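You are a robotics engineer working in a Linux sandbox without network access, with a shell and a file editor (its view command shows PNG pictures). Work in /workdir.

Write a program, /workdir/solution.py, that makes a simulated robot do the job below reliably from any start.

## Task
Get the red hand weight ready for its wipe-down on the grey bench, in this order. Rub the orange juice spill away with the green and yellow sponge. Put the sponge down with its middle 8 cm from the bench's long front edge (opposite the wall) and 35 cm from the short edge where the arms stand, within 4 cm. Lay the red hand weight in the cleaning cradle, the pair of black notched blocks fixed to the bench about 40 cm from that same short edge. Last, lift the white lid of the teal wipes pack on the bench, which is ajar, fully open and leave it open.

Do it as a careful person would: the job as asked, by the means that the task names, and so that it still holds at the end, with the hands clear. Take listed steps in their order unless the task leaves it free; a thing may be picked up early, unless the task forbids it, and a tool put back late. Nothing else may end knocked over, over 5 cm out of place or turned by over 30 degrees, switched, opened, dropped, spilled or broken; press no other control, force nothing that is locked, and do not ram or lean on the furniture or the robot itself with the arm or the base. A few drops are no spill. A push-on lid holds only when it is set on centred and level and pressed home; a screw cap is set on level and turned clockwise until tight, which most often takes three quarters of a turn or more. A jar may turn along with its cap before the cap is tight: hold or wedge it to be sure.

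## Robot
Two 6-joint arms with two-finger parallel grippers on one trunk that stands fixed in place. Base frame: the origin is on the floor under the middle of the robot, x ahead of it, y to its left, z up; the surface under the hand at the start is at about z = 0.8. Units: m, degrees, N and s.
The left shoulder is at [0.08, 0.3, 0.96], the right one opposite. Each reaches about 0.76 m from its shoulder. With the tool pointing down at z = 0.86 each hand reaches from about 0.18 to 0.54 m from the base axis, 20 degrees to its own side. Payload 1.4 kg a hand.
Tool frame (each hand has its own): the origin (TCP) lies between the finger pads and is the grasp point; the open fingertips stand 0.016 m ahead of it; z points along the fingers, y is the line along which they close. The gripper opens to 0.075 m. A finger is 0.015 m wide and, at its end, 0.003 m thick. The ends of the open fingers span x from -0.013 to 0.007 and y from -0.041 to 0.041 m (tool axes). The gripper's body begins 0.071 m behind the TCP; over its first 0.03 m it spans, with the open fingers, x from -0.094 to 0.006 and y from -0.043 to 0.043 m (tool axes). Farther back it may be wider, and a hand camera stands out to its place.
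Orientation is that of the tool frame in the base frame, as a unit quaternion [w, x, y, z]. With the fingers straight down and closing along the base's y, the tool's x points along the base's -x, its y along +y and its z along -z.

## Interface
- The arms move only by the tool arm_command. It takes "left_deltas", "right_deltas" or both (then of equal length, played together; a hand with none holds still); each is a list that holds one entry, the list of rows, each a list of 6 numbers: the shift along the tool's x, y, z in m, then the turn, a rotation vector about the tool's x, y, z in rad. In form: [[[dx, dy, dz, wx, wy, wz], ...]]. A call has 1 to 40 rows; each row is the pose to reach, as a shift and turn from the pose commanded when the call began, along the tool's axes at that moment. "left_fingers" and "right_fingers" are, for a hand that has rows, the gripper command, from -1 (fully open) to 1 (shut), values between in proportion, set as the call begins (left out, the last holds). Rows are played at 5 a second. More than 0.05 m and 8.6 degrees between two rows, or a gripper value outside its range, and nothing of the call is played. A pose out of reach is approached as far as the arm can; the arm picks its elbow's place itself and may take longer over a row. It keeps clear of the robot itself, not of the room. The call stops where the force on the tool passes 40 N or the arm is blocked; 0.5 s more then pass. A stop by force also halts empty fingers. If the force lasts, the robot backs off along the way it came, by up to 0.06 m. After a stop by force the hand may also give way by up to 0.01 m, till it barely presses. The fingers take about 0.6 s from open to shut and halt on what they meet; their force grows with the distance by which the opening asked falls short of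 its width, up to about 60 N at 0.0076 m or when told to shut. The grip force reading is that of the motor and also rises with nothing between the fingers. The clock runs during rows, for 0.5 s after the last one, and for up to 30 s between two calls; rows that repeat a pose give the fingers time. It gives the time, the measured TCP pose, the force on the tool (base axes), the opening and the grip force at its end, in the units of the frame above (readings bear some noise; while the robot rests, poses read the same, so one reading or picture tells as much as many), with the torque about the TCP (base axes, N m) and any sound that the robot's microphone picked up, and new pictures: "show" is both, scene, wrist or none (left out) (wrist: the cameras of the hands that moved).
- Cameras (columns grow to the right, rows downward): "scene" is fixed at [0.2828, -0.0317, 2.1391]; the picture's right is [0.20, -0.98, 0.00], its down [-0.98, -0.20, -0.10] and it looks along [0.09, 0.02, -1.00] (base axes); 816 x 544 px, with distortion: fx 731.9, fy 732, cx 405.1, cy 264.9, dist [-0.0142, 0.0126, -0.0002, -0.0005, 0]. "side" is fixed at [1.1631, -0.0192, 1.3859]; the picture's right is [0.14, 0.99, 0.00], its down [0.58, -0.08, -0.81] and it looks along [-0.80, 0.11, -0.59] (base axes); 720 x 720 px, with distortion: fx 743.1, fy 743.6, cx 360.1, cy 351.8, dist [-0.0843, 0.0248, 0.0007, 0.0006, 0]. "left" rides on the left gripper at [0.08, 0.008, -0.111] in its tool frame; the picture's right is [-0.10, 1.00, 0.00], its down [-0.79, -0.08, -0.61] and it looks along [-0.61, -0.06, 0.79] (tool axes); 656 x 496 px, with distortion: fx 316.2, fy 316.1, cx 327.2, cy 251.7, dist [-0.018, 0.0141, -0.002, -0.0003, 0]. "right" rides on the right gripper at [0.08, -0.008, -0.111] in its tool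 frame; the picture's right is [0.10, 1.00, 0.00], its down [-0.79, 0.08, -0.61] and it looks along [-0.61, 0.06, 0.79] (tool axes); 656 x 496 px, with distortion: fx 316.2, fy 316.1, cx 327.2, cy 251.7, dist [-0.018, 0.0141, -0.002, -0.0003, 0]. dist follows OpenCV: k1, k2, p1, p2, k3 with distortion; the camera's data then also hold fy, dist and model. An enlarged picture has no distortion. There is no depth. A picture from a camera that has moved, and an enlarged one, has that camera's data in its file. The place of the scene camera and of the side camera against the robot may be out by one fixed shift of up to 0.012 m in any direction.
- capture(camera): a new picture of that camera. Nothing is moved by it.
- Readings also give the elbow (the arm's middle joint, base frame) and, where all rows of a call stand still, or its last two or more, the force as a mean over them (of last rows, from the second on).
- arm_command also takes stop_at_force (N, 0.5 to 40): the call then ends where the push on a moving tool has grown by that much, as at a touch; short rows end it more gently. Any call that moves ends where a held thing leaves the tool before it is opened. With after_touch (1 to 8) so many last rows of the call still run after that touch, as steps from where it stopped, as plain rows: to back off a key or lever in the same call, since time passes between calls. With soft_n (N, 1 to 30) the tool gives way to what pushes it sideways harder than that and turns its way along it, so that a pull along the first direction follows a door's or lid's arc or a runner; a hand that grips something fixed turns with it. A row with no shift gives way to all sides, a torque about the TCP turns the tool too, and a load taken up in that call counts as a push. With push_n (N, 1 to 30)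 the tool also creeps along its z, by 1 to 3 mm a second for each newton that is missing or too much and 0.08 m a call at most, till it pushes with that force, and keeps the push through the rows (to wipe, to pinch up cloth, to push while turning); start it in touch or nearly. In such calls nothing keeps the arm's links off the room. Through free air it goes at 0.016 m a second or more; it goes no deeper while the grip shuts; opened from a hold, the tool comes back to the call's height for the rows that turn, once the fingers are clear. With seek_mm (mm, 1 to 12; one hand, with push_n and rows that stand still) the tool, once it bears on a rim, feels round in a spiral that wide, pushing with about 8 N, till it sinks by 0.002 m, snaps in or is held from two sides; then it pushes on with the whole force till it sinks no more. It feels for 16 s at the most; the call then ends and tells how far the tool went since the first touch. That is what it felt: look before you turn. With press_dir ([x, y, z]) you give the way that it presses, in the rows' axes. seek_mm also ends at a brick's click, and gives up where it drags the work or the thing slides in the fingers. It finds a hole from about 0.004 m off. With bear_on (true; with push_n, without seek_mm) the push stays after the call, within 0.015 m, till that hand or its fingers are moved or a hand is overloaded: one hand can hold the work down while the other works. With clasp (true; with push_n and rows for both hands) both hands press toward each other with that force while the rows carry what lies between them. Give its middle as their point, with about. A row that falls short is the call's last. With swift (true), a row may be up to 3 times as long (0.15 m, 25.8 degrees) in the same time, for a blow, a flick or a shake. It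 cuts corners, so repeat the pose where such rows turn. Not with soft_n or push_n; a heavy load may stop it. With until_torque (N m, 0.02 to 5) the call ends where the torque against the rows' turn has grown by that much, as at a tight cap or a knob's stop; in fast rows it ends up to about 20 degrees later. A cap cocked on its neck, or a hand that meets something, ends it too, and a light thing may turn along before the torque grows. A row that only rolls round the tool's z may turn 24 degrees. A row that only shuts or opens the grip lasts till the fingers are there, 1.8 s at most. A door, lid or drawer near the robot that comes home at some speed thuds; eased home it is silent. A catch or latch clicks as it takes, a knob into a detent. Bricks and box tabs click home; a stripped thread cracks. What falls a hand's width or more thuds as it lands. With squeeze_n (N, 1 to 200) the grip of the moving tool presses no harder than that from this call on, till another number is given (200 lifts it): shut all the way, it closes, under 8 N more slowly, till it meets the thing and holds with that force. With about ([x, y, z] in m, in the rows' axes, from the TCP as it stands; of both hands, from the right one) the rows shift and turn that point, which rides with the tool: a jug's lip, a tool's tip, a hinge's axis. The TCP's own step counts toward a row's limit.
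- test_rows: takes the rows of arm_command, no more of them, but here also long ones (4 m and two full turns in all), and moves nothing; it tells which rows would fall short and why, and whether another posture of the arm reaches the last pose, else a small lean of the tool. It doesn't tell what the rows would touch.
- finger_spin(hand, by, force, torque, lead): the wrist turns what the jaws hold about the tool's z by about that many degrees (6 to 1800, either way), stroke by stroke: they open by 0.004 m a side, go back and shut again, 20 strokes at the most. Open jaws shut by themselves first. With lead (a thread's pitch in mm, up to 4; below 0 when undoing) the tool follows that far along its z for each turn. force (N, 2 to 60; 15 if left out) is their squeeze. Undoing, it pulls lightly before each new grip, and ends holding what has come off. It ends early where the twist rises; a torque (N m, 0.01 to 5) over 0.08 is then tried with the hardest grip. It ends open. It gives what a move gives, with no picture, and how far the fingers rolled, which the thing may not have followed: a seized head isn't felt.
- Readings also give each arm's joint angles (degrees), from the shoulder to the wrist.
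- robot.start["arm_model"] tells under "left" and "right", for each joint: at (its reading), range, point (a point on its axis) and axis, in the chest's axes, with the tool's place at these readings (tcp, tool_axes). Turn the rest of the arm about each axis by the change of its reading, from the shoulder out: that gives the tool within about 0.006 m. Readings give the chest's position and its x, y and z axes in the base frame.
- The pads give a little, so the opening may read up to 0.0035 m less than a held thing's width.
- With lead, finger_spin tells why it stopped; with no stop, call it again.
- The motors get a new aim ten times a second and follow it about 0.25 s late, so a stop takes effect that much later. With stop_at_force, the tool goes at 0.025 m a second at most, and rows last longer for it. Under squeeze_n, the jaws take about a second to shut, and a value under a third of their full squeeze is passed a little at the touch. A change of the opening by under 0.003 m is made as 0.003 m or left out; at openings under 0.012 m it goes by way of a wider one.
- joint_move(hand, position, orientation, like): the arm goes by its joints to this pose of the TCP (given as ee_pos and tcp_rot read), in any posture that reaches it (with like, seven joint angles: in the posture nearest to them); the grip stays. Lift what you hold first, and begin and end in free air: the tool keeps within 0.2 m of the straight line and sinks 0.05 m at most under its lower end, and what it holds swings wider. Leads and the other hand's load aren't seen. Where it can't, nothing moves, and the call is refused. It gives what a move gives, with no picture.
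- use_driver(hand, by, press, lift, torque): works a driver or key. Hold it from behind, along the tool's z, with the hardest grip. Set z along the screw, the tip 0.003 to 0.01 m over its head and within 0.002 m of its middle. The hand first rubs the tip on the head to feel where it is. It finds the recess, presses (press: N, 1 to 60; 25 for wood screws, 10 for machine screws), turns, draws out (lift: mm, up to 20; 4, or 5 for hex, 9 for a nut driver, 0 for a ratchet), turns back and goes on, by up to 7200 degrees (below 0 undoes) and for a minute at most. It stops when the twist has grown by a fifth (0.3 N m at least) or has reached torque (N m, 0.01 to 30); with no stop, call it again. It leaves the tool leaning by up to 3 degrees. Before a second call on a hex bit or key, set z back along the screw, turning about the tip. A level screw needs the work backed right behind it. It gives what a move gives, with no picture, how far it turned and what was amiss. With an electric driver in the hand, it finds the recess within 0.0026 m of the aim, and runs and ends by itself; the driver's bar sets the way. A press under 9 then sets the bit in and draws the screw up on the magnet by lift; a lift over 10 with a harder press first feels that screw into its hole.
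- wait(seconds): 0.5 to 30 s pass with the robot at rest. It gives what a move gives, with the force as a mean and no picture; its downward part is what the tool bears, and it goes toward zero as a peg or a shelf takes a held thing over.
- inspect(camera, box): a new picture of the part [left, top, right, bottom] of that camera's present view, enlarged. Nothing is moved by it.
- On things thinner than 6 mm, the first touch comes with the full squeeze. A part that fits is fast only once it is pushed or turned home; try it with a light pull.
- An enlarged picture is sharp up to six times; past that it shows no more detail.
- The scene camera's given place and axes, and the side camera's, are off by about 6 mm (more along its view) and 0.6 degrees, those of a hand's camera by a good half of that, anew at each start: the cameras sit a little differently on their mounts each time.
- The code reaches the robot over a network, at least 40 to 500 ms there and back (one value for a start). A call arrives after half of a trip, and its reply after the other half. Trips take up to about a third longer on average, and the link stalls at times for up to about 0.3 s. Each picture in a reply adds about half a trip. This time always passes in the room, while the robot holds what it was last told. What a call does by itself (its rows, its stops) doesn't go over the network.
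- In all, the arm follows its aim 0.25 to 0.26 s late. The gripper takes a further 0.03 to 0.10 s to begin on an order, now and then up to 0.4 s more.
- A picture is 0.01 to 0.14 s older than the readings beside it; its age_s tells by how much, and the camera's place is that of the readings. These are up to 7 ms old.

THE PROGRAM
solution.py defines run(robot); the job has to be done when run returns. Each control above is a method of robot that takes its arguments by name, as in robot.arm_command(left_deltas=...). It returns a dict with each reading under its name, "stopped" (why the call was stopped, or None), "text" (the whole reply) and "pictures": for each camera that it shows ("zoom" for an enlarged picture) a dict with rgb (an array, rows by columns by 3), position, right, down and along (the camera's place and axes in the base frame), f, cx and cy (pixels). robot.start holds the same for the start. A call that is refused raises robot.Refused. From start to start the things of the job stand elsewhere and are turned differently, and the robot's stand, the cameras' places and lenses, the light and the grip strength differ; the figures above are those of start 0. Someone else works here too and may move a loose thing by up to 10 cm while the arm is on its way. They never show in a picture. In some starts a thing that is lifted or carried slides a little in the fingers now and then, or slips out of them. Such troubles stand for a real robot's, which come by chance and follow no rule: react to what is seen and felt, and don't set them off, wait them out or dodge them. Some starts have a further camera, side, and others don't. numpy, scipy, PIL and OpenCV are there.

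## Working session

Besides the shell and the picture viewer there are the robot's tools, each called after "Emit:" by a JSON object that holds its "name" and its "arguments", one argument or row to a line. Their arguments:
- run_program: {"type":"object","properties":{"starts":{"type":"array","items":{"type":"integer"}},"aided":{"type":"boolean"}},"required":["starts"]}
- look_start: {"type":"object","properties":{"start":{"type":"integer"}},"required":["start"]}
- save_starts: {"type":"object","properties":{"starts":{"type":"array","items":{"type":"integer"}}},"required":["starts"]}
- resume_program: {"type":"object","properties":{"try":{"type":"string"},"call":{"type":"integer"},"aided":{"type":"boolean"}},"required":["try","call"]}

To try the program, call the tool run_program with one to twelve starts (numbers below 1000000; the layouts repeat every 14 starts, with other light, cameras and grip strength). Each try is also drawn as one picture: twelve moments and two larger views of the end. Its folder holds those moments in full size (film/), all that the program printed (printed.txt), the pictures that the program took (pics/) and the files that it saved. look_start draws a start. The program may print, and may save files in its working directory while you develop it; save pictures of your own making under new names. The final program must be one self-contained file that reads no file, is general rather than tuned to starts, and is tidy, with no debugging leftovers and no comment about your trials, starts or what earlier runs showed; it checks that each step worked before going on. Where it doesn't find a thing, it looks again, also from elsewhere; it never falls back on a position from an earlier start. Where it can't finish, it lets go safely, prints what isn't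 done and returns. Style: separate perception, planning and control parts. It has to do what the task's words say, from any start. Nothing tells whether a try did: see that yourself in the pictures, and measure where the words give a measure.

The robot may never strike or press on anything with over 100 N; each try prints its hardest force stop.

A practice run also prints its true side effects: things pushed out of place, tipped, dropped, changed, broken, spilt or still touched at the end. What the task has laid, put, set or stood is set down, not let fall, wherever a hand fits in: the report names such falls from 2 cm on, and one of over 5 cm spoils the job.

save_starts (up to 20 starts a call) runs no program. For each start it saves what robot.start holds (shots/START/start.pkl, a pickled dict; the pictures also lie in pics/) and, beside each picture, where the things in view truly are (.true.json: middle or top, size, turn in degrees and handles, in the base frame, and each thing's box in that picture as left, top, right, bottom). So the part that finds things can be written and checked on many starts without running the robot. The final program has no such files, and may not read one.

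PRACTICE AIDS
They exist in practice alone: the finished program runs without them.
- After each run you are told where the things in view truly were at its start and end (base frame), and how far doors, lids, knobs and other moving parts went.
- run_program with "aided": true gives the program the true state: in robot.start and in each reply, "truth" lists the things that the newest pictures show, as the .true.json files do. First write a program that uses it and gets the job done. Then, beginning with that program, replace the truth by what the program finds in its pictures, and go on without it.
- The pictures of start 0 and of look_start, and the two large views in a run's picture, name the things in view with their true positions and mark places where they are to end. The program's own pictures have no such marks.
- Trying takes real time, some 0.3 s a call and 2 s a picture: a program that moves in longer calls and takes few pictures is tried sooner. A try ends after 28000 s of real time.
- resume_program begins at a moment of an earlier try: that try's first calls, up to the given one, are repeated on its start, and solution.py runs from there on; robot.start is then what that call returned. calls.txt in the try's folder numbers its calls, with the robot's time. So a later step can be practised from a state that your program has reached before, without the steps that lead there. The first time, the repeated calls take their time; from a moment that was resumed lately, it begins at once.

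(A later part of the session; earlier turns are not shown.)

```bash
cd /workdir; cat src/d_plan.py
```

```text
# ---------------------------------------------------------------- planning

SPONGE_GOAL = np.array([0.35, -0.08, SPONGE.rest])
SEAT = pose([0, 0, CRADLE_SEAT + WEIGHT.rest])
OPEN, AROUND_HANDLE, OFF_HANDLE, ON_SPONGE, SHUT = 0.075, 0.06, 0.044, 0.038, 0.0
SPONGE_TOP = grid(np.linspace(-0.045, 0.045, 4), [-0.03, 0, 0.03], [0.004])
MOVE_TILTS, MOVE_LEANS = range(8, 36, 9), (-12, 0, 12)
HOVER = 0.045
LEAST_EASE, GOOD_EASE = 0.04, 0.48


@dataclass
class Scene:
    """Where things are. things maps each loose shape that lies on the bench to its pose."""
    bench: np.ndarray
    cradle: np.ndarray
    things: dict
    spill: np.ndarray
    lid: float = LID_AJAR

    def on_bench(self, point, margin=0.0):
        x, y, _ = apply(inverse(self.bench), [point[0], point[1], BENCH_Z])
        return margin < x < 0.7 and -0.62 < y < -margin

    def in_work_area(self, point):
        """On the bench, and not among the other things toward the wall."""
        return self.on_bench(point) and apply(inverse(self.cradle), point)[0] > -0.15

    def sponge_goal(self):
        return apply(self.bench, SPONGE_GOAL)

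    def sponge_is_placed(self):
        return lies_flat(self.things[SPONGE]) and np.linalg.norm(self.things[SPONGE][:3, 3] - self.sponge_goal()) < 0.028

    def weight_is_seated(self):
        off = inverse(self.cradle @ SEAT) @ self.things[WEIGHT]
        return abs(off[0, 3]) < 0.014 and abs(off[1, 3]) < 0.016 and abs(wrap(yaw_of(off), 180)) < 10

    def with_thing(self, shape, T):
        return replace(self, things={**self.things, shape: T})

    def without(self, shape):
        return replace(self, things={other: T for other, T in self.things.items() if other is not shape})


@dataclass
class Plan:
    """Tool poses and how easy they are: 1 is well within reach and clear of everything, 0 is just impossible."""
    ease: float = -math.inf
    poses: tuple = ()
    opening: float = OPEN
    hold: np.ndarray = None
    entry: np.ndarray = None
    tilt: float = 0.0
    lean: float = 0.0
    then: "Plan" = None


def easiest(plans):
    return max(plans, key=lambda plan: plan.ease, default=Plan())


def less(ease, cost):
    """An ease lessened by a share of itself, so that a cost never makes a possible plan impossible."""
    return ease * (1 - cost) if ease > 0 else ease


def hand_points(width):
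    """Points over the hand's surface, in the tool frame."""
    fingers = np.vstack([between((x0, width / 2 + y0, 0.016), (x1, width / 2 + y1, -0.06), 7)
                         for x0, x1 in ((0.007, 0.007), (-0.005, -0.08)) for y0, y1 in ((0, 0), (0.003, 0.033))])
    body = grid(np.linspace(-0.094, 0.006, 4), np.linspace(-1, 1, 4) * max(0.045, width / 2 + 0.033), [-0.065, -0.1])
    wrist = grid([-0.09, 0], [-0.045, 0.045], [-0.15, -0.2])
    camera = apply(pose([0.08, 0, -0.111], rot("y", -38)), grid([-0.013, 0.013], [-0.021, 0, 0.021], [-0.025, 0.003]))
    return np.vstack([fingers, fingers * [1, -1, 1], body, wrist, camera])


class Boxes:
    """Boxes round parts, each given as a frame and points in it."""

    def __init__(self, parts):
        self.frames = np.array([inverse(T @ pose((part.min(axis=0) + part.max(axis=0)) / 2)) for T, part in parts])
        self.halves = np.array([np.ptp(part, axis=0) / 2 for _, part in parts])

    def clearance(self, points):
        """Each point's distance from the nearest box, below zero inside it."""
        beyond = abs(points @ self.frames[:, :3, :3].transpose(0, 2, 1) + self.frames[:, None, :3, 3]) - self.halves[:, None]
        return (np.linalg.norm(np.maximum(beyond, 0), axis=2) + np.minimum(beyond.max(axis=2), 0)).min(axis=0)


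def room_of(scene, without=None):
    """What stands on the bench. The parts of the bench beyond the job count as cluttered."""
    parts = [(scene.cradle, grid([-0.6, -0.21], [-0.6, 0.42], [0, 0.125])),
             (scene.cradle, grid([-0.6, -0.125], [-0.6, 0], [0, 0.02])),
             (scene.cradle, grid([-0.6, 0.14], [-0.6, -0.11], [0, 0.125]))]
    parts += [(scene.cradle, part) for part in CRADLE.parts]
    parts += [(T, part) for shape, T in scene.things.items() if shape is not without for part in shape.parts]
    if without is not PACK:
        parts.append((lid_pose(scene.things[PACK], scene.lid), LID))
    return Boxes(parts)


def ease_of(arm, room, poses, points):
    """Points far behind the fingertips need more room, as the hand's angle is uncertain; the tips may graze the bench."""
    ease = 1.0
    for T in poses:
        ease = min(ease, arm.reach(T)[1] / 0.025)
        if ease < 0:
            return ease - 1
    behind = np.maximum(0.016 - points[:, 2], 0)
    for T in poses:
        placed = apply(T, points)
        gaps = np.minimum(room.clearance(placed), placed[:, 2] - BENCH_Z + np.maximum(0.006 - 0.1 * behind, 0))
        ease = min(ease, (gaps / (0.01 + 0.07 * behind)).min())
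    return ease


def plan_route(arm, room, start, end, points):
    """Postures from start to end that pass over everything, no higher than is needed."""

    def gap(postures):
        placed = np.vstack([apply(arm.place(q), points) for q in postures])
        return min(room.clearance(placed).min(), placed[:, 2].min() - BENCH_Z)

    straight = list(between(start, end, 30))
    margin = 0.035 if abs(end - start).max() > 25 else np.clip(gap([start, end]) - 0.003, 0.005, 0.035)
    if gap(straight) > margin:
        return straight
    for height in BENCH_Z + np.arange(0.07, 0.31, 0.015):
        over = [arm.raised(q, height) for q in straight]
        if gap(over) > 0.035:
            break
    return [start] + over + [end]


def above(T, height):
    return shifted(T, height * UP)


def far_view(grasp):
    return above(shifted(grasp, 0.02 * grasp[:3, 0] - 0.075 * grasp[:3, 2]), 0.035)


def near_view(grasp):
    return backed(grasp, 0.06)


def taking(grasp):
    return grasp, near_view(grasp), far_view(grasp), above(grasp, HOVER)


def putting(place):
    return place, backed(place, 0.06), above(place, HOVER)


def detour(arm, posture, T):
    """A small cost for the turning of joints that it takes to get to T."""
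    return abs(arm.reach(T)[0] - posture).max() / 1500


def bearing(arm, point):
    return math.degrees(math.atan2(point[1] - arm.base[1], point[0] - arm.base[0]))


def facing(arm, T):
    """A plain posture with the hand over the place of T."""
    return arm.reach(tool_pose(T[:3, 3], bearing(arm, T[:3, 3]), 25))[0]


# The sponge is taken across its width, the hand tilted as far as the spill's distance calls for.

def sponge_grip(tilt, twist=0, lean=0):
    """The tool in the sponge's frame, with the fingertips equally far from both sides."""
    T = tool_pose([-0.02 * tilt / 45, 0, 0.007 + 0.0004 * abs(lean)], twist, tilt, lean)
    return shifted(T, [0, -0.012 * T[1, 2], 0])


def plan_wipe(arm, scene, hold):
    """Pairs of poses for three lanes: beside the juice, and with the sponge's edge carried past it."""
    room, grip = room_of(scene, SPONGE), inverse(hold)
    points = np.vstack([hand_points(ON_SPONGE), apply(hold, SPONGE_TOP)])
    plans = []
    for turn, overlap in itertools.product(range(-60, 61, 12), (0.025, 0.015, 0.005)):
        frame = level_pose([0, 0, BENCH_Z + SPONGE.rest], bearing(arm, scene.spill.mean(axis=0)) + turn)
        spill = apply(inverse(frame), scene.spill)[:, :2]
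        low, high = spill.min(axis=0), spill.max(axis=0)
        lanes = (low[0] + high[0]) / 2 + np.array([0, 1, -1]) * max((high[0] - low[0]) / 2 - 0.045 + 0.8 * overlap, 0.003)
        poses = [frame @ pose([x, y, 0]) @ grip for x in lanes for y in (high[1] + 0.042, low[1] + 0.024 - overlap)]
        ease = ease_of(arm, room, poses[2:] + [above(poses[0], HOVER)], points)
        plans.append(Plan(less(ease, 20 * (0.025 - overlap) + abs(turn) / 800), poses))
    return easiest(plans)


def plan_sponge_put(arm, scene, hold, point):
    room, points = room_of(scene, SPONGE), hand_points(OPEN)
    points = np.vstack([points, apply(hold, SPONGE_TOP)])
    plans = []
    for turn, short in itertools.product(range(-48, 49, 12), (0, 0.01)):
        T = level_pose(point, bearing(arm, point) + turn) @ pose([-short, 0, 0]) @ inverse(hold)
        plans.append(Plan(less(ease_of(arm, room, [T, above(T, HOVER)], points), abs(turn) / 500 + 20 * short), [T]))
    return easiest(plans)


def sponge_tilts(arm, scene):
    """For each tilt of the hand, how easy the rest of the sponge's work is with it."""
    eases = {}
    for tilt in range(10, 51, 5):
        hold = inverse(sponge_grip(tilt))
        eases[tilt] = plan_sponge_put(arm, scene, hold, scene.sponge_goal()).ease
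        if len(scene.spill):
            eases[tilt] = min(eases[tilt], plan_wipe(arm, scene, hold).ease)
    return eases


def plan_sponge_grasp(arm, scene, posture, tilts):
    room, points, plans = room_of(scene, SPONGE), hand_points(OPEN), []
    for (tilt, later), flip in itertools.product(tilts.items(), (0, 180)):
        for twist, lean in itertools.product((0, -7, 7), (0, -5, 5, -10, 10)) if later > 0 else ():
            sponge, plain = scene.things[SPONGE] @ level_pose([0, 0, 0], flip), sponge_grip(tilt)
            T = sponge @ sponge_grip(tilt, twist, lean)
            entry = shifted(T, 0.032 / plain[2, 2] * (sponge @ plain)[:3, 2])
            ease = min(later, ease_of(arm, room, taking(T), points))
            cost = abs(twist) / 35 + abs(lean) / 60 + tilt / 500 + detour(arm, posture, T)
            plans.append(Plan(less(ease, cost), [T], hold=inverse(plain), entry=entry))
    return easiest(plans)


def plan_sponge_turn(arm, scene, posture, tilts):
    """A push with shut fingers on one end of the sponge's near side that swings it round to where it can be taken."""
    sponge, room, plans = scene.things[SPONGE], room_of(scene, SPONGE), []
    outward = bearing(arm, sponge[:3, 3])
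    frame = level_pose(sponge[:3, 3], outward + wrap(yaw_of(sponge) + 90 - outward, 180))
    for end, angle in itertools.product((1, -1), (35, 50, 65)):
        pivot = frame @ pose([0, -0.024 * end, 0])
        after = pivot @ level_pose([0, 0, 0], -0.8 * end * angle) @ inverse(pivot) @ sponge
        if not scene.on_bench(after[:3, 3], 0.025) or room.clearance(apply(after, SPONGE_TOP)).min() < 0:
            continue
        grasp = plan_sponge_grasp(arm, scene.with_thing(SPONGE, after), posture, tilts)
        for tilt in (15, 25, 35, 45, 55):
            touch = np.array([-0.034 - 0.016 * math.sin(math.radians(tilt)), 0.057 * end, 0.008])
            poses = [pivot @ tool_pose(touch - [0.012, 0, 0], 0, tilt)]
            poses += [pivot @ tool_pose(rot("z", -end * a) @ touch, -end * a / 2, tilt) for a in np.linspace(0, angle, 8)]
            ease = ease_of(arm, room, poses[::4] + list(taking(poses[0])), hand_points(SHUT))
            plans.append(Plan(less(min(ease, grasp.ease), angle / 400), poses, then=grasp))
    return easiest(plans)


def plan_sponge_topple(arm, scene):
    """A push with shut fingers that lays a sponge on its edge flat again, green side up where there is room."""
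    sponge, room, plans = scene.things[SPONGE], room_of(scene, SPONGE), []
    for side, tilt, turn in itertools.product((1, -1), range(5, 56, 10), (0, 30, -30)):
        way, top = -side * sponge[:3, 2], sponge[:3, 3] + 0.021 * UP
        after = level_pose([*(top + 0.05 * way)[:2], BENCH_Z + SPONGE.rest], yaw_of(sponge))
        if scene.on_bench(after[:3, 3], 0.02) and room.clearance(apply(after, SPONGE_TOP)).min() > -0.005:
            poses = [backed(tool_pose(top + gone * way, bearing(arm, top) + turn, tilt), 0.016) for gone in (-0.05, 0.025)]
            ease = ease_of(arm, room, [*taking(poses[0]), poses[1]], hand_points(SHUT))
            plans.append(Plan(less(ease, 0.4 * (1 - side) + tilt / 200 + abs(turn) / 200), poses))
    return easiest(plans)


def plan_sponge(arm, scene, posture):
    """A grasp of the sponge, or else a push (a plan without a hold) that prepares for one."""
    if not lies_flat(scene.things[SPONGE]):
        return plan_sponge_topple(arm, scene)
    tilts = sponge_tilts(arm, scene)
    grasp = plan_sponge_grasp(arm, scene, posture, tilts)
    turn = Plan() if grasp.ease > GOOD_EASE else plan_sponge_turn(arm, scene, posture, tilts)
    return turn if turn.ease > max(LEAST_EASE, 1.5 * grasp.ease) else grasp


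def sponge_sweep(arm, scene, plan):
    """Points that the hand and the sponge pass through in all the work that begins with this plan."""
    grasp, held = plan.then or plan, []
    if grasp.hold is not None:
        held += [grasp.poses[0], *plan_sponge_put(arm, scene, grasp.hold, scene.sponge_goal()).poses]
        held += plan_wipe(arm, scene, grasp.hold).poses if len(scene.spill) else []
    return np.vstack([apply(T, hand_points(OPEN)) for T in [*taking(grasp.poses[0]), *plan.poses, *held]]
                     + [apply(T @ grasp.hold, SPONGE_TOP) for T in held])


# The weight is taken by its handle: the hand's tilt along it stays, its lean round it is free.

def weight_grip(T, flip, tilt, lean):
    return backed(level_pose(T[:3, 3], yaw_of(T) + flip) @ tool_pose([0, 0, 0], 0, tilt, lean), 0.002)


def weight_puts(arm, scene, target, tilt, leans):
    room, points = room_of(scene, WEIGHT), hand_points(OFF_HANDLE)
    places = [(lean, weight_grip(target, flip, tilt, lean)) for flip in (0, 180) for lean in leans]
    return [Plan(ease_of(arm, room, putting(T), points), [T], tilt=tilt, lean=lean) for lean, T in places]


def cradle_puts(arm, scene):
    """For each tilt of the hand, the ways to lay the weight in the cradle."""
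    return {tilt: weight_puts(arm, scene, scene.cradle @ SEAT, tilt, range(-55, 56, 5)) for tilt in range(10, 36, 5)}


def flattest(puts, lean):
    """The easiest of these ways for a weight taken with that lean, preferring one that lays it on a flat of its heads."""
    return easiest(replace(put, ease=less(put.ease, abs(wrap(put.lean - lean, 60)) / 150)) for put in puts)


def weight_grasps(arm, scene, tilts, leans):
    """With much lean the fingers open less, or the lower one would meet the bench."""
    room, T = room_of(scene, WEIGHT), scene.things[WEIGHT]
    for lean in leans:
        opening = AROUND_HANDLE if abs(lean) < 28 else OFF_HANDLE
        points, cost = hand_points(opening), abs(lean) / 300 + 12 * (AROUND_HANDLE - opening)
        for flip, tilt in itertools.product((0, 180), tilts):
            grasp = weight_grip(T, flip, tilt, lean)
            ease = ease_of(arm, room, taking(grasp), points)
            if ease > 0:
                yield Plan(less(ease, cost + abs(tilt - 28) / 300), [grasp], opening, inverse(grasp) @ T,
                           backed(grasp, 0.035), tilt, lean)


def plan_weight_grasp(arm, scene, posture, puts=None):
    """A grasp with which this arm can go on to the cradle; the poses are the grasp and the place."""
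    puts = puts or cradle_puts(arm, scene)
    plans = []
    for grasp in weight_grasps(arm, scene, [tilt for tilt in puts if easiest(puts[tilt]).ease > 0], range(-54, 55, 6)):
        put = flattest(puts[grasp.tilt], grasp.lean)
        ease = less(min(grasp.ease, put.ease), detour(arm, posture, grasp.poses[0]))
        plans.append(replace(grasp, ease=ease, poses=grasp.poses + put.poses))
    return easiest(plans)


def plan_weight_move(arm, scene, posture, target, grasps=None):
    """A grasp with which this arm can lay the weight at the target; the poses are the grasp and the place."""
    plans = []
    for grasp in grasps or weight_grasps(arm, scene, MOVE_TILTS, MOVE_LEANS):
        put = easiest(weight_puts(arm, scene, target, grasp.tilt, [grasp.lean]))
        cost = detour(arm, posture, grasp.poses[0]) + detour(arm, arm.reach(grasp.poses[0])[0], put.poses[0])
        plans.append(replace(grasp, ease=less(min(grasp.ease, put.ease), cost), poses=grasp.poses + put.poses))
    return easiest(plans)


def free_spots(scene, toward, keep_off):
    """Poses for the weight on bare bench, clear of the points keep_off; first those near to an arm and pointing at it.

    Places that would have the weight carried over the pack are left out."""
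    room, body = room_of(scene, WEIGHT), grid(np.linspace(-0.083, 0.083, 6), [-0.03, 0.03], [-0.015])
    pack, ends = Boxes([(scene.things[PACK], PACK.parts[0])]), (scene.things[WEIGHT][:3, 3], apply(scene.cradle, SEAT[:3, 3]))
    middles = apply(scene.bench, grid(np.arange(0.05, 0.38, 0.02), np.arange(-0.51, -0.04, 0.02), [WEIGHT.rest]))
    middles = [middle for middle in middles if all(pack.clearance(between(middle, end, 20)).min() > -0.01 for end in ends)]
    spots = itertools.product(middles, (0, 18, -18, 36, -36, 60, -60, 90))
    for middle, turn in sorted(spots, key=lambda spot: np.linalg.norm(spot[0] - toward.base) + abs(spot[1]) / 1500):
        T = level_pose(middle, bearing(toward, middle) + turn)
        points = apply(T, body)
        if (room.clearance(points).min() > 0.02 and all(scene.on_bench(point, 0.008) for point in points)
                and Boxes([(T, part) for part in WEIGHT.parts]).clearance(keep_off).min(initial=1) > 0.012):
            yield T


def plan_staging(giver, taker, scene, keep_off):
    """A move that lays the weight clear of the points keep_off, if it can be where the taker can bring it to the cradle.

    The plan's pose is the weight's new one; then is the taker's plan."""
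    grasps = list(weight_grasps(giver, scene, MOVE_TILTS, MOVE_LEANS))
    puts, plans = cradle_puts(taker, scene), [Plan(then=Plan())]
    for target in itertools.islice(free_spots(scene, taker, keep_off), 120 if grasps else 0):
        move = plan_weight_move(giver, scene, facing(giver, scene.things[WEIGHT]), target, grasps)
        if move.ease > LEAST_EASE:
            onward = plan_weight_grasp(taker, scene.with_thing(WEIGHT, target), facing(taker, target), puts)
            plans.append(Plan(move.ease, [target], then=onward))
            if min(move.ease, onward.ease) > GOOD_EASE + 0.1:
                break
    return max(plans, key=staging_merit)


def staging_merit(plan):
    return min(plan.ease, GOOD_EASE + 0.1) + np.clip(plan.then.ease, 0, GOOD_EASE + 0.1) / 2


# The lid is swung over by the tips of the shut fingers, slipped in under it.

def plan_lid(arm, scene):
    """Poses: a view of the pack, the way in under the lid, and the arc to its stop."""
    pack, plans = scene.things[PACK], []
    room = room_of(scene, PACK)
    for turn, tilt, last_tilt in itertools.product((0, -15, 15, -30, 30), (58, 50, 42), (35, 48)):
        heading = yaw_of(pack) - 90 + turn
        angles = np.linspace(18, LID_OPEN, 19)
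        tips = [apply(lid_pose(pack, angle), [0, np.interp(angle, [60, 110], [0.058, 0.048]), 0]) for angle in angles]
        arc = [backed(tool_pose(tip, heading, swing), 0.016) for tip, swing in zip(tips, np.linspace(tilt, last_tilt, len(tips)))]
        entry = shifted(arc[0], 0.035 * pack[:3, 1])
        poses = [above(shifted(arc[0], 0.075 * pack[:3, 1]), 0.03), entry] + arc
        ease = ease_of(arm, room, poses[:2] + arc[::6] + [above(arc[-1], HOVER)], hand_points(SHUT))
        plans.append(Plan(less(ease, abs(turn) / 75 + (58 - tilt) / 80 + (last_tilt - 35) / 80), poses))
    return easiest(plans)
```

```bash
cd /workdir; cat src/e_arm.py
```

```text
# ---------------------------------------------------------------- control: arms and cameras

NO_FORCE = (0.0, 0.0, 0.0)


class Setback(Exception):
    """An action went wrong in a way that a fresh look and another attempt may mend."""


class Link:
    """The robot and its latest readings."""

    def __init__(self, robot):
        self.robot = robot
        self.readings = dict(robot.start)

    def call(self, control, **arguments):
        reply = getattr(self.robot, control)(**arguments)
        self.readings.update(reply)
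        return reply

    def view(self, camera):
        return View(self.call("capture", camera=camera)["pictures"][camera])

    def close_view(self, camera, point, radius):
        """An enlarged view round a point from a fixed camera."""
        picture = self.robot.start["pictures"][camera]
        local = np.array([picture[axis] for axis in ("right", "down", "along")]) @ (point - picture["position"])
        middle = local[:2] / local[2] * picture["f"] + [picture["cx"], picture["cy"]]
        size = np.array(picture["rgb"].shape[1::-1])
        half = np.minimum(radius * picture["f"] / local[2] * size / size.min(), size / 2 - 1)
        middle = np.clip(middle, half, size - 1 - half)
        box = [int(value) for value in (*(middle - half), *(middle + half))]
        return View(self.call("inspect", camera=camera, box=box)["pictures"]["zoom"])


@dataclass
class Leg:
    """Postures to pass through at a pace (m a row), while the tool exerts a force (N, base axes)."""
    postures: list
    pace: float
    force: tuple = NO_FORCE


class Arm:
    """One arm. Its joints are springs with friction, so each is aimed beyond its goal by what load and friction take."""

    FRICTION = np.array([0.18, 0.65, 0.5, 0.35, 0.3, 0.3])  # degrees
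    DRAG = 0.5  # of the push on the bench
    MOST_ROWS = 40

    def __init__(self, link, side):
        self.link, self.side = link, side
        self.model = Kinematics(link.robot.start, side)
        self.aim, self.force, self.bias = self.read_pose, NO_FORCE, np.zeros(6)
        self.mount, self.mount_contrast = find_mount(View(link.robot.start["pictures"][side]), self.pose, self.width)
        self.tilt_doubt = 0.05
        self.held, self.hold = None, None

    def reading(self, name):
        return self.link.readings[f"{self.side}_{name}"]

    @property
    def read_pose(self):
        return pose(self.reading("ee_pos"), Rotation.from_quat(np.roll(self.reading("tcp_rot"), -1)).as_matrix())

    @property
    def pose(self):
        return nudged(self.read_pose, self.model.error)

    @property
    def posture(self):
        return self.model.solve(self.read_pose)[0]

    @property
    def slack(self):
        """How far the joints rest from their aim, beyond what the force and the known bias account for."""
        return self.model.solve(self.aim)[0] - self.posture - self.model.sag(self.posture, self.force) - self.bias

    @property
    def width(self):
        return self.reading("width")

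    @property
    def grips(self):
        return self.width > 0.018 and self.reading("finger_force") > 1.5

    def check_grip(self):
        if not self.grips:
            raise Setback(f"the {self.held.name} has left the fingers")

    def check_landed(self, place):
        self.check_grip()
        if self.pose[2, 3] > place[2, 3] + 0.025:
            raise Setback(f"the {self.held.name} came to rest too high")

    def points(self):
        """The hand and what it holds, in the tool frame."""
        held = self.held.at(self.hold) if self.held else []
        return np.vstack([hand_points(self.width), *held])

    def send(self, targets, opening=None):
        """Plays tool poses as they are, and gives the reason if the robot stopped short."""
        for first in range(0, len(targets), self.MOST_ROWS):
            chunk = targets[first:first + self.MOST_ROWS]
            steps = [inverse(self.aim) @ T for T in chunk]
            rows = [np.r_[step[:3, 3], Rotation.from_matrix(step[:3, :3]).as_rotvec()].tolist() for step in steps]
            arguments = {f"{self.side}_deltas": [rows]}
            if opening is not None:
                arguments[f"{self.side}_fingers"] = 1 - 2 * opening / OPEN
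            stopped = self.link.call("arm_command", **arguments)["stopped"]
            if stopped:
                self.aim, self.force = self.read_pose, NO_FORCE
                return stopped
            self.aim = chunk[-1]
        return None

    def drive(self, *legs):
        """Plays the legs in one call, faster than their pace if that is what it takes."""
        model, posture, lead = self.model, self.posture, self.slack
        aims, paces = [model.solve(self.aim)[0]], []
        for leg in legs:
            for goal in leg.postures:
                lead, posture = np.clip(lead + 3 * (goal - posture), -self.FRICTION, self.FRICTION), goal
                aim = np.clip(goal + model.sag(goal, leg.force) + lead + self.bias, model.low + [1, 1, 12, 1, 1, 1], model.high - 1)
                steps = list(between(aims[-1], aim, 2 + int(abs(aim - aims[-1]).max()))[1:])
                aims += steps
                paces += [leg.pace] * len(steps)
        poses = [model.forward(q) for q in aims]
        steps = np.array([difference(A, B) for A, B in zip(poses, poses[1:])])
        shifts, turns = np.linalg.norm(steps[:, :3], axis=1), np.linalg.norm(steps[:, 3:], axis=1)
        fewest = np.maximum(shifts / 0.045, turns / 0.135) + 1e-9
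        rows = np.maximum(shifts, turns / 5) / paces
        for _ in range(10):
            rows = np.maximum(fewest, rows * min(1, (self.MOST_ROWS - 0.5) / (rows.sum() + 1e-9)))
        way = np.r_[0, np.cumsum(rows)]
        marks = np.linspace(0, way[-1], 1 + math.ceil(way[-1]))[1:]
        self.force = legs[-1].force
        stopped = self.send([model.forward(q) for q in np.column_stack([np.interp(marks, way, joint) for joint in np.transpose(aims)])])
        if stopped:
            raise Setback(stopped)

    def follow(self, poses, pace=0.012):
        """Takes the tool along straight lines through the poses."""
        self.drive(Leg(self.model.line([self.pose, *poses]), pace))

    def slide(self, poses, press):
        """Presses down (N) at the first pose, and goes on through the others against the bench's drag."""
        legs = [Leg(self.model.line([self.pose, poses[0]]), 0.011, -press * UP)]
        for A, B in zip(poses, poses[1:]):
            way = B[:3, 3] - A[:3, 3]
            legs.append(Leg(self.model.line([A, B]), 0.011, press * (self.DRAG * way / np.linalg.norm(way) - UP)))
        self.drive(*legs)

    def settle(self, T, pace=0.012, within=0.003):
        """Goes to a pose in free air, and mends what is left of the way."""
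        for _ in range(3):
            step = difference(self.pose, T)
            if np.linalg.norm(step[:3]) < within and np.linalg.norm(step[3:]) < 0.025:
                break
            self.follow([T], pace)
            self.bias = self.bias + self.slack - np.clip(self.slack, -self.FRICTION, self.FRICTION)

    def travel(self, T, room):
        """Goes to the pose over whatever is in the way."""
        self.drive(Leg(plan_route(self.model, room, self.posture, self.model.reach(T)[0], self.points()), 0.028))

    def go_high(self, T):
        """Goes to a pose well over everything on the bench, and takes up an aim that a stop has left unknown."""
        start, end = self.posture, self.model.solve(T)[0]
        if abs(end - start).max() > 8:
            self.drive(Leg([self.model.raised(q, BENCH_Z + 0.19) for q in between(start, end, 30)] + [end], 0.03))
        self.bias = np.zeros(6)
        if np.any(abs(self.slack) > self.FRICTION + 1.2):
            self.aim = self.read_pose

    def carry(self, place, room, press=None):
        """Lifts the held thing and takes it to above a place; with press (N), down onto it as well.

        The weight pulls the arm so far off its aim that it counts as blocked when it stands still, so all is one call."""
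        model, load = self.model, self.held.newtons * UP
        over = above(place, HOVER)
        rise = model.line([self.pose, above(self.pose, max(0.0, BENCH_Z + self.held.rest + HOVER - (self.pose @ self.hold)[2, 3]))])
        legs = [Leg([self.posture], 0.03, load), Leg(rise, 0.012, load),
                Leg(plan_route(model, room, rise[-1], model.reach(over)[0], self.points()), 0.018, load)]
        self.drive(*legs, *([] if press is None else self.landing(over, place, press)))

    def landing(self, start, place, press):
        """The legs that lower the held thing onto a place, until that has taken its weight and press (N) more."""
        return [Leg(self.model.line([start, above(place, -0.001 * self.held.newtons)]), 0.008, self.held.newtons * UP),
                Leg([self.model.reach(place)[0]], 0.008 + 0.002 * self.held.newtons, -press * UP)]

    def release(self):
        """Takes all push off the tool, opens, and draws the hand clear the way its fingers allow."""
        self.drive(Leg([self.posture], 0.02))
        shape, self.held = self.held, None
        self.set_fingers(OFF_HANDLE if shape is WEIGHT else OPEN)
        clear = backed(self.pose, 0.055 if shape is WEIGHT else 0.005)
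        self.follow([clear, above(clear, 0.035)], pace=0.009)

    def set_fingers(self, opening):
        """Closing on something soft can end the call early, so it is given twice if need be."""
        if self.send([self.aim] * 4, opening):
            self.send([self.aim] * 4, opening)

    def view(self):
        """The hand camera's view, with its place mended by where it shows the open fingers."""
        view = self.link.view(self.side)
        view.frame = self.pose @ inverse(self.read_pose) @ view.frame
        if self.width > 0.055:
            mount, contrast = find_mount(view, self.pose, self.width)
            if contrast > self.mount_contrast:
                self.mount, self.mount_contrast = mount, contrast
        view.frame = self.pose @ self.mount
        return view

    def misplacement(self, shape, T):
        return register(self.view(), self.pose, self.width, shape, T, self.tilt_doubt)

    def sees_unmoved(self, shape, T):
        step = self.misplacement(shape, T)
        return step is not None and np.linalg.norm(step[:3]) < 0.009

    def sight(self, shape, T):
        """Learns from the hand camera where the tool truly is against a thing at T; gives the size of the correction."""
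        step = self.misplacement(shape, T)
        if step is None:
            raise Setback(f"the {shape.name} is not where it was seen")
        self.model.error = difference(self.read_pose, nudged(self.pose, step))
        self.tilt_doubt = 0.018
        return np.linalg.norm(step[:3])
```

```bash
cd /workdir; cat src/f_job.py; cat src/z_dev.py; cat src/x_sab.py
```

```text
# ---------------------------------------------------------------- control: the job

class Job:
    """Looks, does the first step that is still open, and looks again, until all is done."""

    PARKS = {"left": tool_pose([0.3, 0.5, 1.0], 40, 20), "right": tool_pose([0.3, -0.3, 1.02], 0, 20)}
    LOOKOUTS = {"left": tool_pose([0.3, 0.24, 1.08], -25, 0), "right": tool_pose([0.3, -0.16, 1.08], 25, 0)}
    MOST_TRIES, MOST_STAGINGS = 9, 5

    def __init__(self, robot):
        self.link = Link(robot)
        self.left, self.right = Arm(self.link, "left"), Arm(self.link, "right")
        self.cameras = [camera for camera in ("scene", "side") if camera in robot.start["pictures"]]
        self.scene, self.overview, self.stain = None, None, None
        self.wipes, self.stagings, self.lid_lifted = 0, 0, False
        self.steps = [("rub the spill away", self.use_sponge), ("put the sponge down at its place", self.use_sponge),
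                      ("lay the weight in the cradle", self.cradle_weight), ("open the lid", self.open_lid)]
        self.to_do = self.steps

    # Looking

    def views(self):
        """Views of the whole bench, each from another place."""
        yield self.overview
        for camera in self.cameras[1:]:
            yield self.link.view(camera)
        for arm in (self.left, self.right):
            arm.go_high(self.LOOKOUTS[arm.side])
            view = arm.view()
            arm.go_high(self.PARKS[arm.side])
            yield view

    def close_view(self, point, radius):
        return self.link.close_view(self.cameras[0], point, radius)

    def survey(self):
        """Finds the things anew, with the arms out of the way."""
        self.overview, things = self.link.view(self.cameras[0]), {}
        for view in self.views():
            if self.scene is None:
                cradle = find_cradle(view)
                bench = None if cradle is None else find_bench(view, cradle)
                if bench is None:
                    continue
                self.scene = Scene(bench, cradle, {}, NO_POINTS)
            for shape in LOOSE:
                T = None if shape in things else find(view, shape, lambda point: self.scene.on_bench(point, -0.02))
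                if T is not None:
                    things[shape] = facing_arms(T) if shape is PACK else T
            if len(things) == len(LOOSE):
                self.scene.things = things
                return
        raise Setback("not found: " + ", ".join(shape.name for shape in LOOSE if shape not in things))

    def look_for_spill(self):
        """Looks over the whole bench until the juice is found; once it has been wiped, closely at what is left."""
        scene = self.scene
        covered = [part for shape, T in scene.things.items() for part in shape.at(T)]
        covered.append(np.vstack([apply(lid_pose(scene.things[PACK], angle), LID) for angle in (0, scene.lid)]))
        covered += [apply(arm.pose, arm.points()) for arm in (self.left, self.right) if arm.held]
        if self.stain is None:
            for view in self.views():
                scene.spill = find_spill(view, scene.in_work_area, covered)
                if len(scene.spill):
                    self.stain = scene.spill
                    return
            raise Setback("not found: spill")
        if self.wipes:
            view = self.close_view(self.stain.mean(axis=0), 0.13)
            scene.spill = find_spill(view, lambda point: near_patch(self.stain, point, 0.025), covered)
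            if self.wipes > 4 and len(scene.spill) and np.ptp(scene.spill, axis=0).max() < 0.012:
                scene.spill = NO_POINTS

    def take_stock(self):
        """Gets the hands out of the way, looks at everything, and keeps the steps that are not done."""
        for arm in (self.left, self.right):
            self.let_go(arm)
        self.survey()
        self.look_for_spill()
        scene = self.scene
        if self.lid_lifted:
            scene.lid = measure_lid(self.close_view(apply(scene.things[PACK], HINGE), 0.11), scene.things[PACK])
        done = [not len(scene.spill), scene.sponge_is_placed(), scene.weight_is_seated(), scene.lid > LID_OPEN - 5]
        self.to_do = [step for step, is_done in zip(self.steps, done) if not is_done]

    def sight(self, arm, shape):
        """Makes sure that nothing has been moved, and then finds the hand's true place against a thing."""
        view = self.link.view(self.cameras[0])
        for other, T in self.scene.things.items():
            if has_moved(self.overview, view, other, T):
                raise Setback(f"the {other.name} has been moved")
        return arm.sight(shape, self.scene.things[shape])

    # Moving

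    def approach(self, arm, shape, plan, make_plan):
        """Brings the open hand to just short of a plan's first pose, looking and planning again on the way."""
        for _ in range(3):
            if plan.ease < LEAST_EASE:
                raise Setback(f"the {shape.name} can't be reached")
            arm.set_fingers(max(plan.opening, AROUND_HANDLE))
            arm.travel(far_view(plan.poses[0]), room_of(self.scene))
            self.sight(arm, shape)
            plan = make_plan()
            if plan.ease > LEAST_EASE and abs(arm.model.reach(far_view(plan.poses[0]))[0] - arm.posture).max() < 30:
                break
        else:
            raise Setback(f"the {shape.name} can't be reached")
        for _ in range(3):
            arm.settle(near_view(plan.poses[0]))
            if self.sight(arm, shape) < 0.006:
                break
        if abs(arm.width - plan.opening) > 0.005:
            arm.set_fingers(plan.opening)
        return plan

    def straddle_sponge(self, arm, plan):
        """The open fingers barely clear the sponge, so they are centred just over it, and drawn back if one lands on it."""
        for _ in range(3):
            arm.settle(plan.entry, 0.008)
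            self.sight(arm, SPONGE)
            arm.settle(plan.entry, 0.008, within=0.0015)
            arm.follow(plan.poses[:1], 0.006)
            if arm.sees_unmoved(SPONGE, self.scene.things[SPONGE]):
                return

    def grasp(self, arm, shape, plan):
        if shape is SPONGE:
            self.straddle_sponge(arm, plan)
        else:
            arm.settle(plan.entry, 0.008)
        arm.settle(plan.poses[0], 0.008)
        arm.set_fingers(ON_SPONGE if shape is SPONGE else SHUT)
        if not arm.grips or shape is WEIGHT and arm.width > 0.035:
            arm.set_fingers(plan.opening)
            arm.follow([near_view(plan.poses[0])])
            raise Setback(f"the {shape.name} is not well in the fingers")
        arm.held, arm.hold = shape, plan.hold
        self.scene = self.scene.without(shape)

    def set_down(self, arm, place, press):
        arm.carry(place, room_of(self.scene), press)
        arm.check_landed(place)

    def bring_weight(self, arm, make_plan):
        """Takes the weight to where the plan wants it, still holding it there; gives the tool's pose."""
        plan = self.approach(arm, WEIGHT, make_plan(), make_plan)
        self.grasp(arm, WEIGHT, plan)
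        self.set_down(arm, plan.poses[1], press=1)
        return plan.poses[1]

    def stage_weight(self, keep_off, ease):
        """Has the left arm lay the weight elsewhere, if that promises better than ease for the right one."""
        arm = self.left
        plan = plan_staging(arm.model, self.right.model, self.scene, keep_off)
        if self.stagings == self.MOST_STAGINGS or plan.ease < LEAST_EASE or plan.then.ease < ease:
            return False
        self.stagings += 1
        self.bring_weight(arm, lambda: plan_weight_move(arm.model, self.scene, arm.posture, plan.poses[0]))
        arm.release()
        return True

    def let_go(self, arm):
        """Sets down whatever the hand still holds, and gets the arm out of the way."""
        if arm.held:
            below = above(arm.pose, BENCH_Z + arm.held.rest - (arm.pose @ arm.hold)[2, 3])
            try:
                if arm.grips:
                    arm.drive(*arm.landing(arm.pose, below, 1))
            finally:
                arm.release()
        arm.go_high(self.PARKS[arm.side])

    # The steps

    def use_sponge(self):
        """Wipes up what is left of the juice and puts the sponge at its goal, or first makes that possible."""
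        arm, bare = self.left, self.scene.without(WEIGHT)

        def make_plan(scene=self.scene):
            return plan_sponge(arm.model, scene, arm.posture)

        plan = make_plan()
        freer = make_plan(bare) if plan.ease < GOOD_EASE else plan
        if freer.ease > max(plan.ease, 0) + 0.1 and self.stage_weight(sponge_sweep(arm.model, bare, freer), -math.inf):
            return
        plan = self.approach(arm, SPONGE, plan, make_plan)
        if plan.hold is None:
            self.push_sponge(arm, plan.poses)
            return
        self.grasp(arm, SPONGE, plan)
        place = plan_sponge_put(arm.model, self.scene, arm.hold, self.scene.sponge_goal()).poses[0]
        for press in (4, 6, 8):
            if len(self.scene.spill):
                self.wipe(arm, press)
            arm.carry(place, room_of(self.scene))
            arm.check_grip()
            self.look_for_spill()
            if not len(self.scene.spill):
                break
        arm.drive(*arm.landing(arm.pose, place, 1.5))
        arm.check_landed(place)
        arm.release()

    @staticmethod
    def push_sponge(arm, poses):
        arm.set_fingers(SHUT)
        arm.follow([above(poses[0], 0.025)])
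        arm.settle(poses[0])
        arm.follow(poses[1:], pace=0.006)
        arm.follow([above(backed(arm.pose, 0.02), 0.04)])

    def wipe(self, arm, press):
        poses = plan_wipe(arm.model, self.scene, arm.hold).poses
        self.set_down(arm, poses[0], press)
        self.wipes += 1
        for start, end in zip(poses[::2], poses[1::2]):
            arm.slide([start, end, start], press)
            arm.check_grip()

    def cradle_weight(self):
        """Lays the weight in the cradle, and before letting go mends how far along it lies."""
        arm, seat = self.right, self.scene.cradle @ SEAT

        def make_plan():
            return plan_weight_grasp(arm.model, self.scene, arm.posture)

        ease = make_plan().ease
        if ease < GOOD_EASE and self.stage_weight(NO_POINTS, ease + 0.1):
            return
        place = self.bring_weight(arm, make_plan)
        free_end = -seat[:3, 0] * np.sign(seat[:3, 0] @ place[:3, 0])
        for _ in range(2):
            hand = apply(arm.pose, hand_points(arm.width))
            overhang = measure_overhang(self.close_view(seat[:3, 3], 0.13), seat, free_end, hand)
            if overhang is None or not 0.009 < abs(overhang) < 0.04:
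                break
            place = shifted(place, -overhang * free_end)
            self.set_down(arm, place, press=1)
        arm.release()

    def open_lid(self):
        """Swings the lid over, and presses it on until the fingers meet its stop."""
        arm = max((self.right, self.left), key=lambda arm: plan_lid(arm.model, self.scene).ease)
        plan = plan_lid(arm.model, self.scene)
        if plan.ease < 0:
            raise Setback("the lid can't be reached")
        view, entry, *arc = plan.poses
        arm.set_fingers(SHUT)
        arm.travel(view, room_of(self.scene))
        for _ in range(3):
            if self.sight(arm, PACK) < 0.008:
                break
            arm.settle(view)
        arm.settle(entry)
        arm.settle(arc[0], 0.008)
        self.lid_lifted = True
        arm.follow(arc[1:], pace=0.006)
        for sunk in np.arange(0.008, 0.036, 0.007):
            arm.follow([above(arc[-1], -sunk)], pace=0.005)
            if arm.pose[2, 3] > arc[-1][2, 3] - sunk + 0.008:
                break
        arm.follow([above(backed(arm.pose, 0.03), 0.035)])

    # The whole

    def attempt(self, action):
        try:
            action()
        except (Setback, self.link.robot.Refused) as setback:
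            print("Setback:", setback)
            return False
        return True

    def run(self):
        tries = collections.Counter()
        while any(self.attempt(self.take_stock) for _ in range(3)) and self.to_do:
            name, step = self.to_do[0]
            tries[name] += 1
            if tries[name] > self.MOST_TRIES:
                break
            self.attempt(step)
        print("Not done: " + "; ".join(name for name, _ in self.to_do) if self.to_do else "All done.")


def run(robot):
    Job(robot).run()


# ---- development logging
import pickle, time, traceback
LOG = []
_OUT = open('trace.txt', 'w')
_print = print
def print(*a):
    _print(*a, file=_OUT, flush=True)
    if str(a[0]).startswith(('Setback', 'Not done', 'All done', 'SABOTAGE', 'calls')): _print(*[str(x)[:70] for x in a])
STATE = {'n': 0, 'truth': {}}
def _fmt(v):
    if isinstance(v, np.ndarray):
        if v.shape == (4, 4): return f"T({(v[:3,3]).round(3).tolist()} yaw {yaw_of(v):.0f})"
        return str(v.round(4).tolist()) if v.size < 8 else f"arr{v.shape}"
    if isinstance(v, Plan): return f"Plan({v.ease:.2f} t{v.tilt} l{v.lean}{' turn' if v.then else ''})"
    if isinstance(v, Shape): return v.name
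    if isinstance(v, Arm): return v.side
    if isinstance(v, float): return f"{v:.3f}"
    return str(v) if isinstance(v, (int, str, bool, type(None))) else '.'
def _trace(cls, name, show):
    f = getattr(cls, name)
    def g(self, *a, **k):
        if show == 'pre': print(f"[{STATE['n']}|{self.link.readings['clock']:.0f}s] {name}", *map(_fmt, a))
        r = f(self, *a, **k)
        if show != 'pre': print(f"   [{STATE['n']}] {name}", show(self, a, r))
        return r
    setattr(cls, name, g)
def _arm(x): return f"p {x.pose[:3,3].round(3)} F {x.reading('wrist_force')} w {x.width} g {x.reading('finger_force')}"
def _err(x): return f"err {(x.model.error[:3]*1000).round(1)} {np.degrees(x.model.error[3:]).round(1)}"
def _off(x, T): d = difference(T, x.pose); return f"off {(d[:3]*1000).round(1)} {np.degrees(d[3:]).round(1)}"
for _n in ('bring_weight', 'use_sponge', 'wipe', 'cradle_weight', 'open_lid'): _trace(Job, _n, 'pre')
def _survey(s, a, r):
    return ' '.join(f"{k.name} {_fmt(v)}" for k, v in s.scene.things.items()) + f" cradle {_fmt(s.scene.cradle)} goal {s.scene.sponge_goal()[:2].round(3)}"
_trace(Job, 'survey', _survey)
_trace(Job, 'look_for_spill', lambda s, a, r: (np.ptp(s.scene.spill, axis=0)[:2].round(3), s.scene.spill.mean(axis=0)[:2].round(3)) if len(s.scene.spill) else 'clean')
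_trace(Job, 'approach', lambda s, a, r: f"{_fmt(r)} q {a[0].model.reach(r.poses[0])[0].round()} tilt {math.degrees(math.acos(-r.poses[0][2,2])):.0f}")
_trace(Job, 'grasp', lambda s, a, r: f"{_arm(a[0])} {_off(a[0], a[2].poses[0])}")
_trace(Arm, 'check_landed', lambda s, a, r: f"{_arm(s)} {_off(s, a[0])} q {s.posture.round()}")
_trace(Arm, 'sight', lambda s, a, r: f"{_err(s)} mount {(s.mount[:3,3]*1000).round(1)} bias {s.bias.round(1)}")
_trace(Arm, 'misplacement', lambda s, a, r: f"{None if r is None else ((r[:3]*1000).round(1), np.degrees(r[3:]).round(1))} tips {(apply(inverse(a[1]) @ s.pose, [[0, s.width/2, .016], [0, -s.width/2, .016]])*1000).round(1).tolist()}")
def _loud(f):
    def g(*a, **k):
        r = f(*a, **k); print(f"   [{STATE['n']}] {f.__name__}", r); return r
    return g
measure_lid, measure_overhang = _loud(measure_lid), _loud(measure_overhang)
_trace(Arm, 'slide', lambda s, a, r: f"{_arm(s)} {_off(s, a[0][-1])}")
_register = register
def register(view, tool, width, shape, T, doubt):
    r = _register(view, tool, width, shape, T, doubt)
    if r is None: print('   register failed')
    LOG.append(dict(kind='reg', n=STATE['n'], tool=tool, width=width, shape=shape.name, T=T, frame=view.frame, step=r, doubt=doubt))
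    return r
_call = Link.call
def call(self, control, **k):
    r = _call(self, control, **k); STATE['n'] += 1
    if r.get('stopped'): print('   STOP', STATE['n'], r['stopped'][:150])
    for key in r:
        if 'reach' in key or 'sound' in key: print('   NOTE', STATE['n'], key, str(r[key])[:200])
    LOG.append(dict(kind=control, n=STATE['n'], args=k, pictures=r.get('pictures'), truth=r.get('truth'), text=r.get('text'), read={a: b for a, b in self.readings.items() if a not in ('pictures', 'truth', 'text', 'arm_model')}))
    return r
Link.call = call
_send = Arm.send
def send(self, targets, opening=None):
    r = _send(self, targets, opening)
    LOG.append(dict(kind='send', n=STATE['n'], side=self.side, aim=self.aim, read=self.read_pose, held=self.held and self.held.name, F=self.reading('wrist_force'), M=self.reading('wrist_torque'), error=self.model.error, last=[self.model.solve(T)[0] for T in targets], load=self.force, bias=self.bias))
    return r
Arm.send = send
_run = run
def run(robot):
    t0 = time.time()
    if 'left' not in robot.start.get('pictures', {}):
        pics = {}
        for cam in ('scene', 'side', 'left', 'right'):
            try: pics.update(robot.capture(camera=cam)['pictures'])
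            except robot.Refused: pass
        robot.start['pictures'] = pics
    try: _run(robot)
    except Exception: traceback.print_exc()
    print('calls', STATE['n'], 'real', round(time.time() - t0))
    pickle.dump(LOG, open('log.pkl', 'wb'))


import random
SAB = dict(sponge=1, weight=1, askew=1, lid=1)
_send2 = Arm.send
def send2(self, targets, opening=None):
    if 'rng' not in SAB: SAB['rng'] = random.Random(int(self.link.robot.start['pictures']['scene']['rgb'].sum()))
    rng = SAB['rng']
    if self.held and len(targets) > 18 and SAB[self.held.name] and (self.held is SPONGE or self.side == 'right'):
        SAB[self.held.name] = 0
        k = int(len(targets) * rng.uniform(0.25, 0.85))
        print('SABOTAGE drop', self.held.name, k, len(targets), targets[k][:3, 3].round(2))
        _send2(self, targets[:k]); _send2(self, targets[k:k + 3], 0.07)
        self.aim, self.force = self.read_pose, NO_FORCE
        return 'dropped'
    return _send2(self, targets, opening)
Arm.send = send2
_bring = Job.bring_weight
def bring(self, arm, make_plan):
    if arm.side == 'right' and not SAB['weight'] and SAB['askew']:
        SAB['askew'] = 0; rng = SAB['rng']
        plan = self.approach(arm, WEIGHT, make_plan(), make_plan)
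        self.grasp(arm, WEIGHT, plan)
        step = np.array([-rng.uniform(0, 0.02), rng.choice([-1, 1]) * rng.uniform(0.015, 0.045), 0.005, 0, 0, rng.uniform(-0.35, 0.35)])
        print('SABOTAGE askew', step.round(3))
        self.set_down(arm, nudged(plan.poses[1], step), 1)
        raise Setback('askew')
    return _bring(self, arm, make_plan)
Job.bring_weight = bring
_follow = Arm.follow
def follow(self, poses, pace=0.012):
    if len(poses) == 18 and SAB['lid']:
        SAB['lid'] = 0; k = SAB['rng'].randint(5, 16)
        print('SABOTAGE lid', 18 + k * 132 / 18)
        _follow(self, poses[:k], pace); _follow(self, [shifted(self.pose, [-0.03, 0, 0.01]), shifted(self.pose, [-0.04, 0, 0.06])])
        raise Setback('lid')
    return _follow(self, poses, pace)
Arm.follow = follow
```

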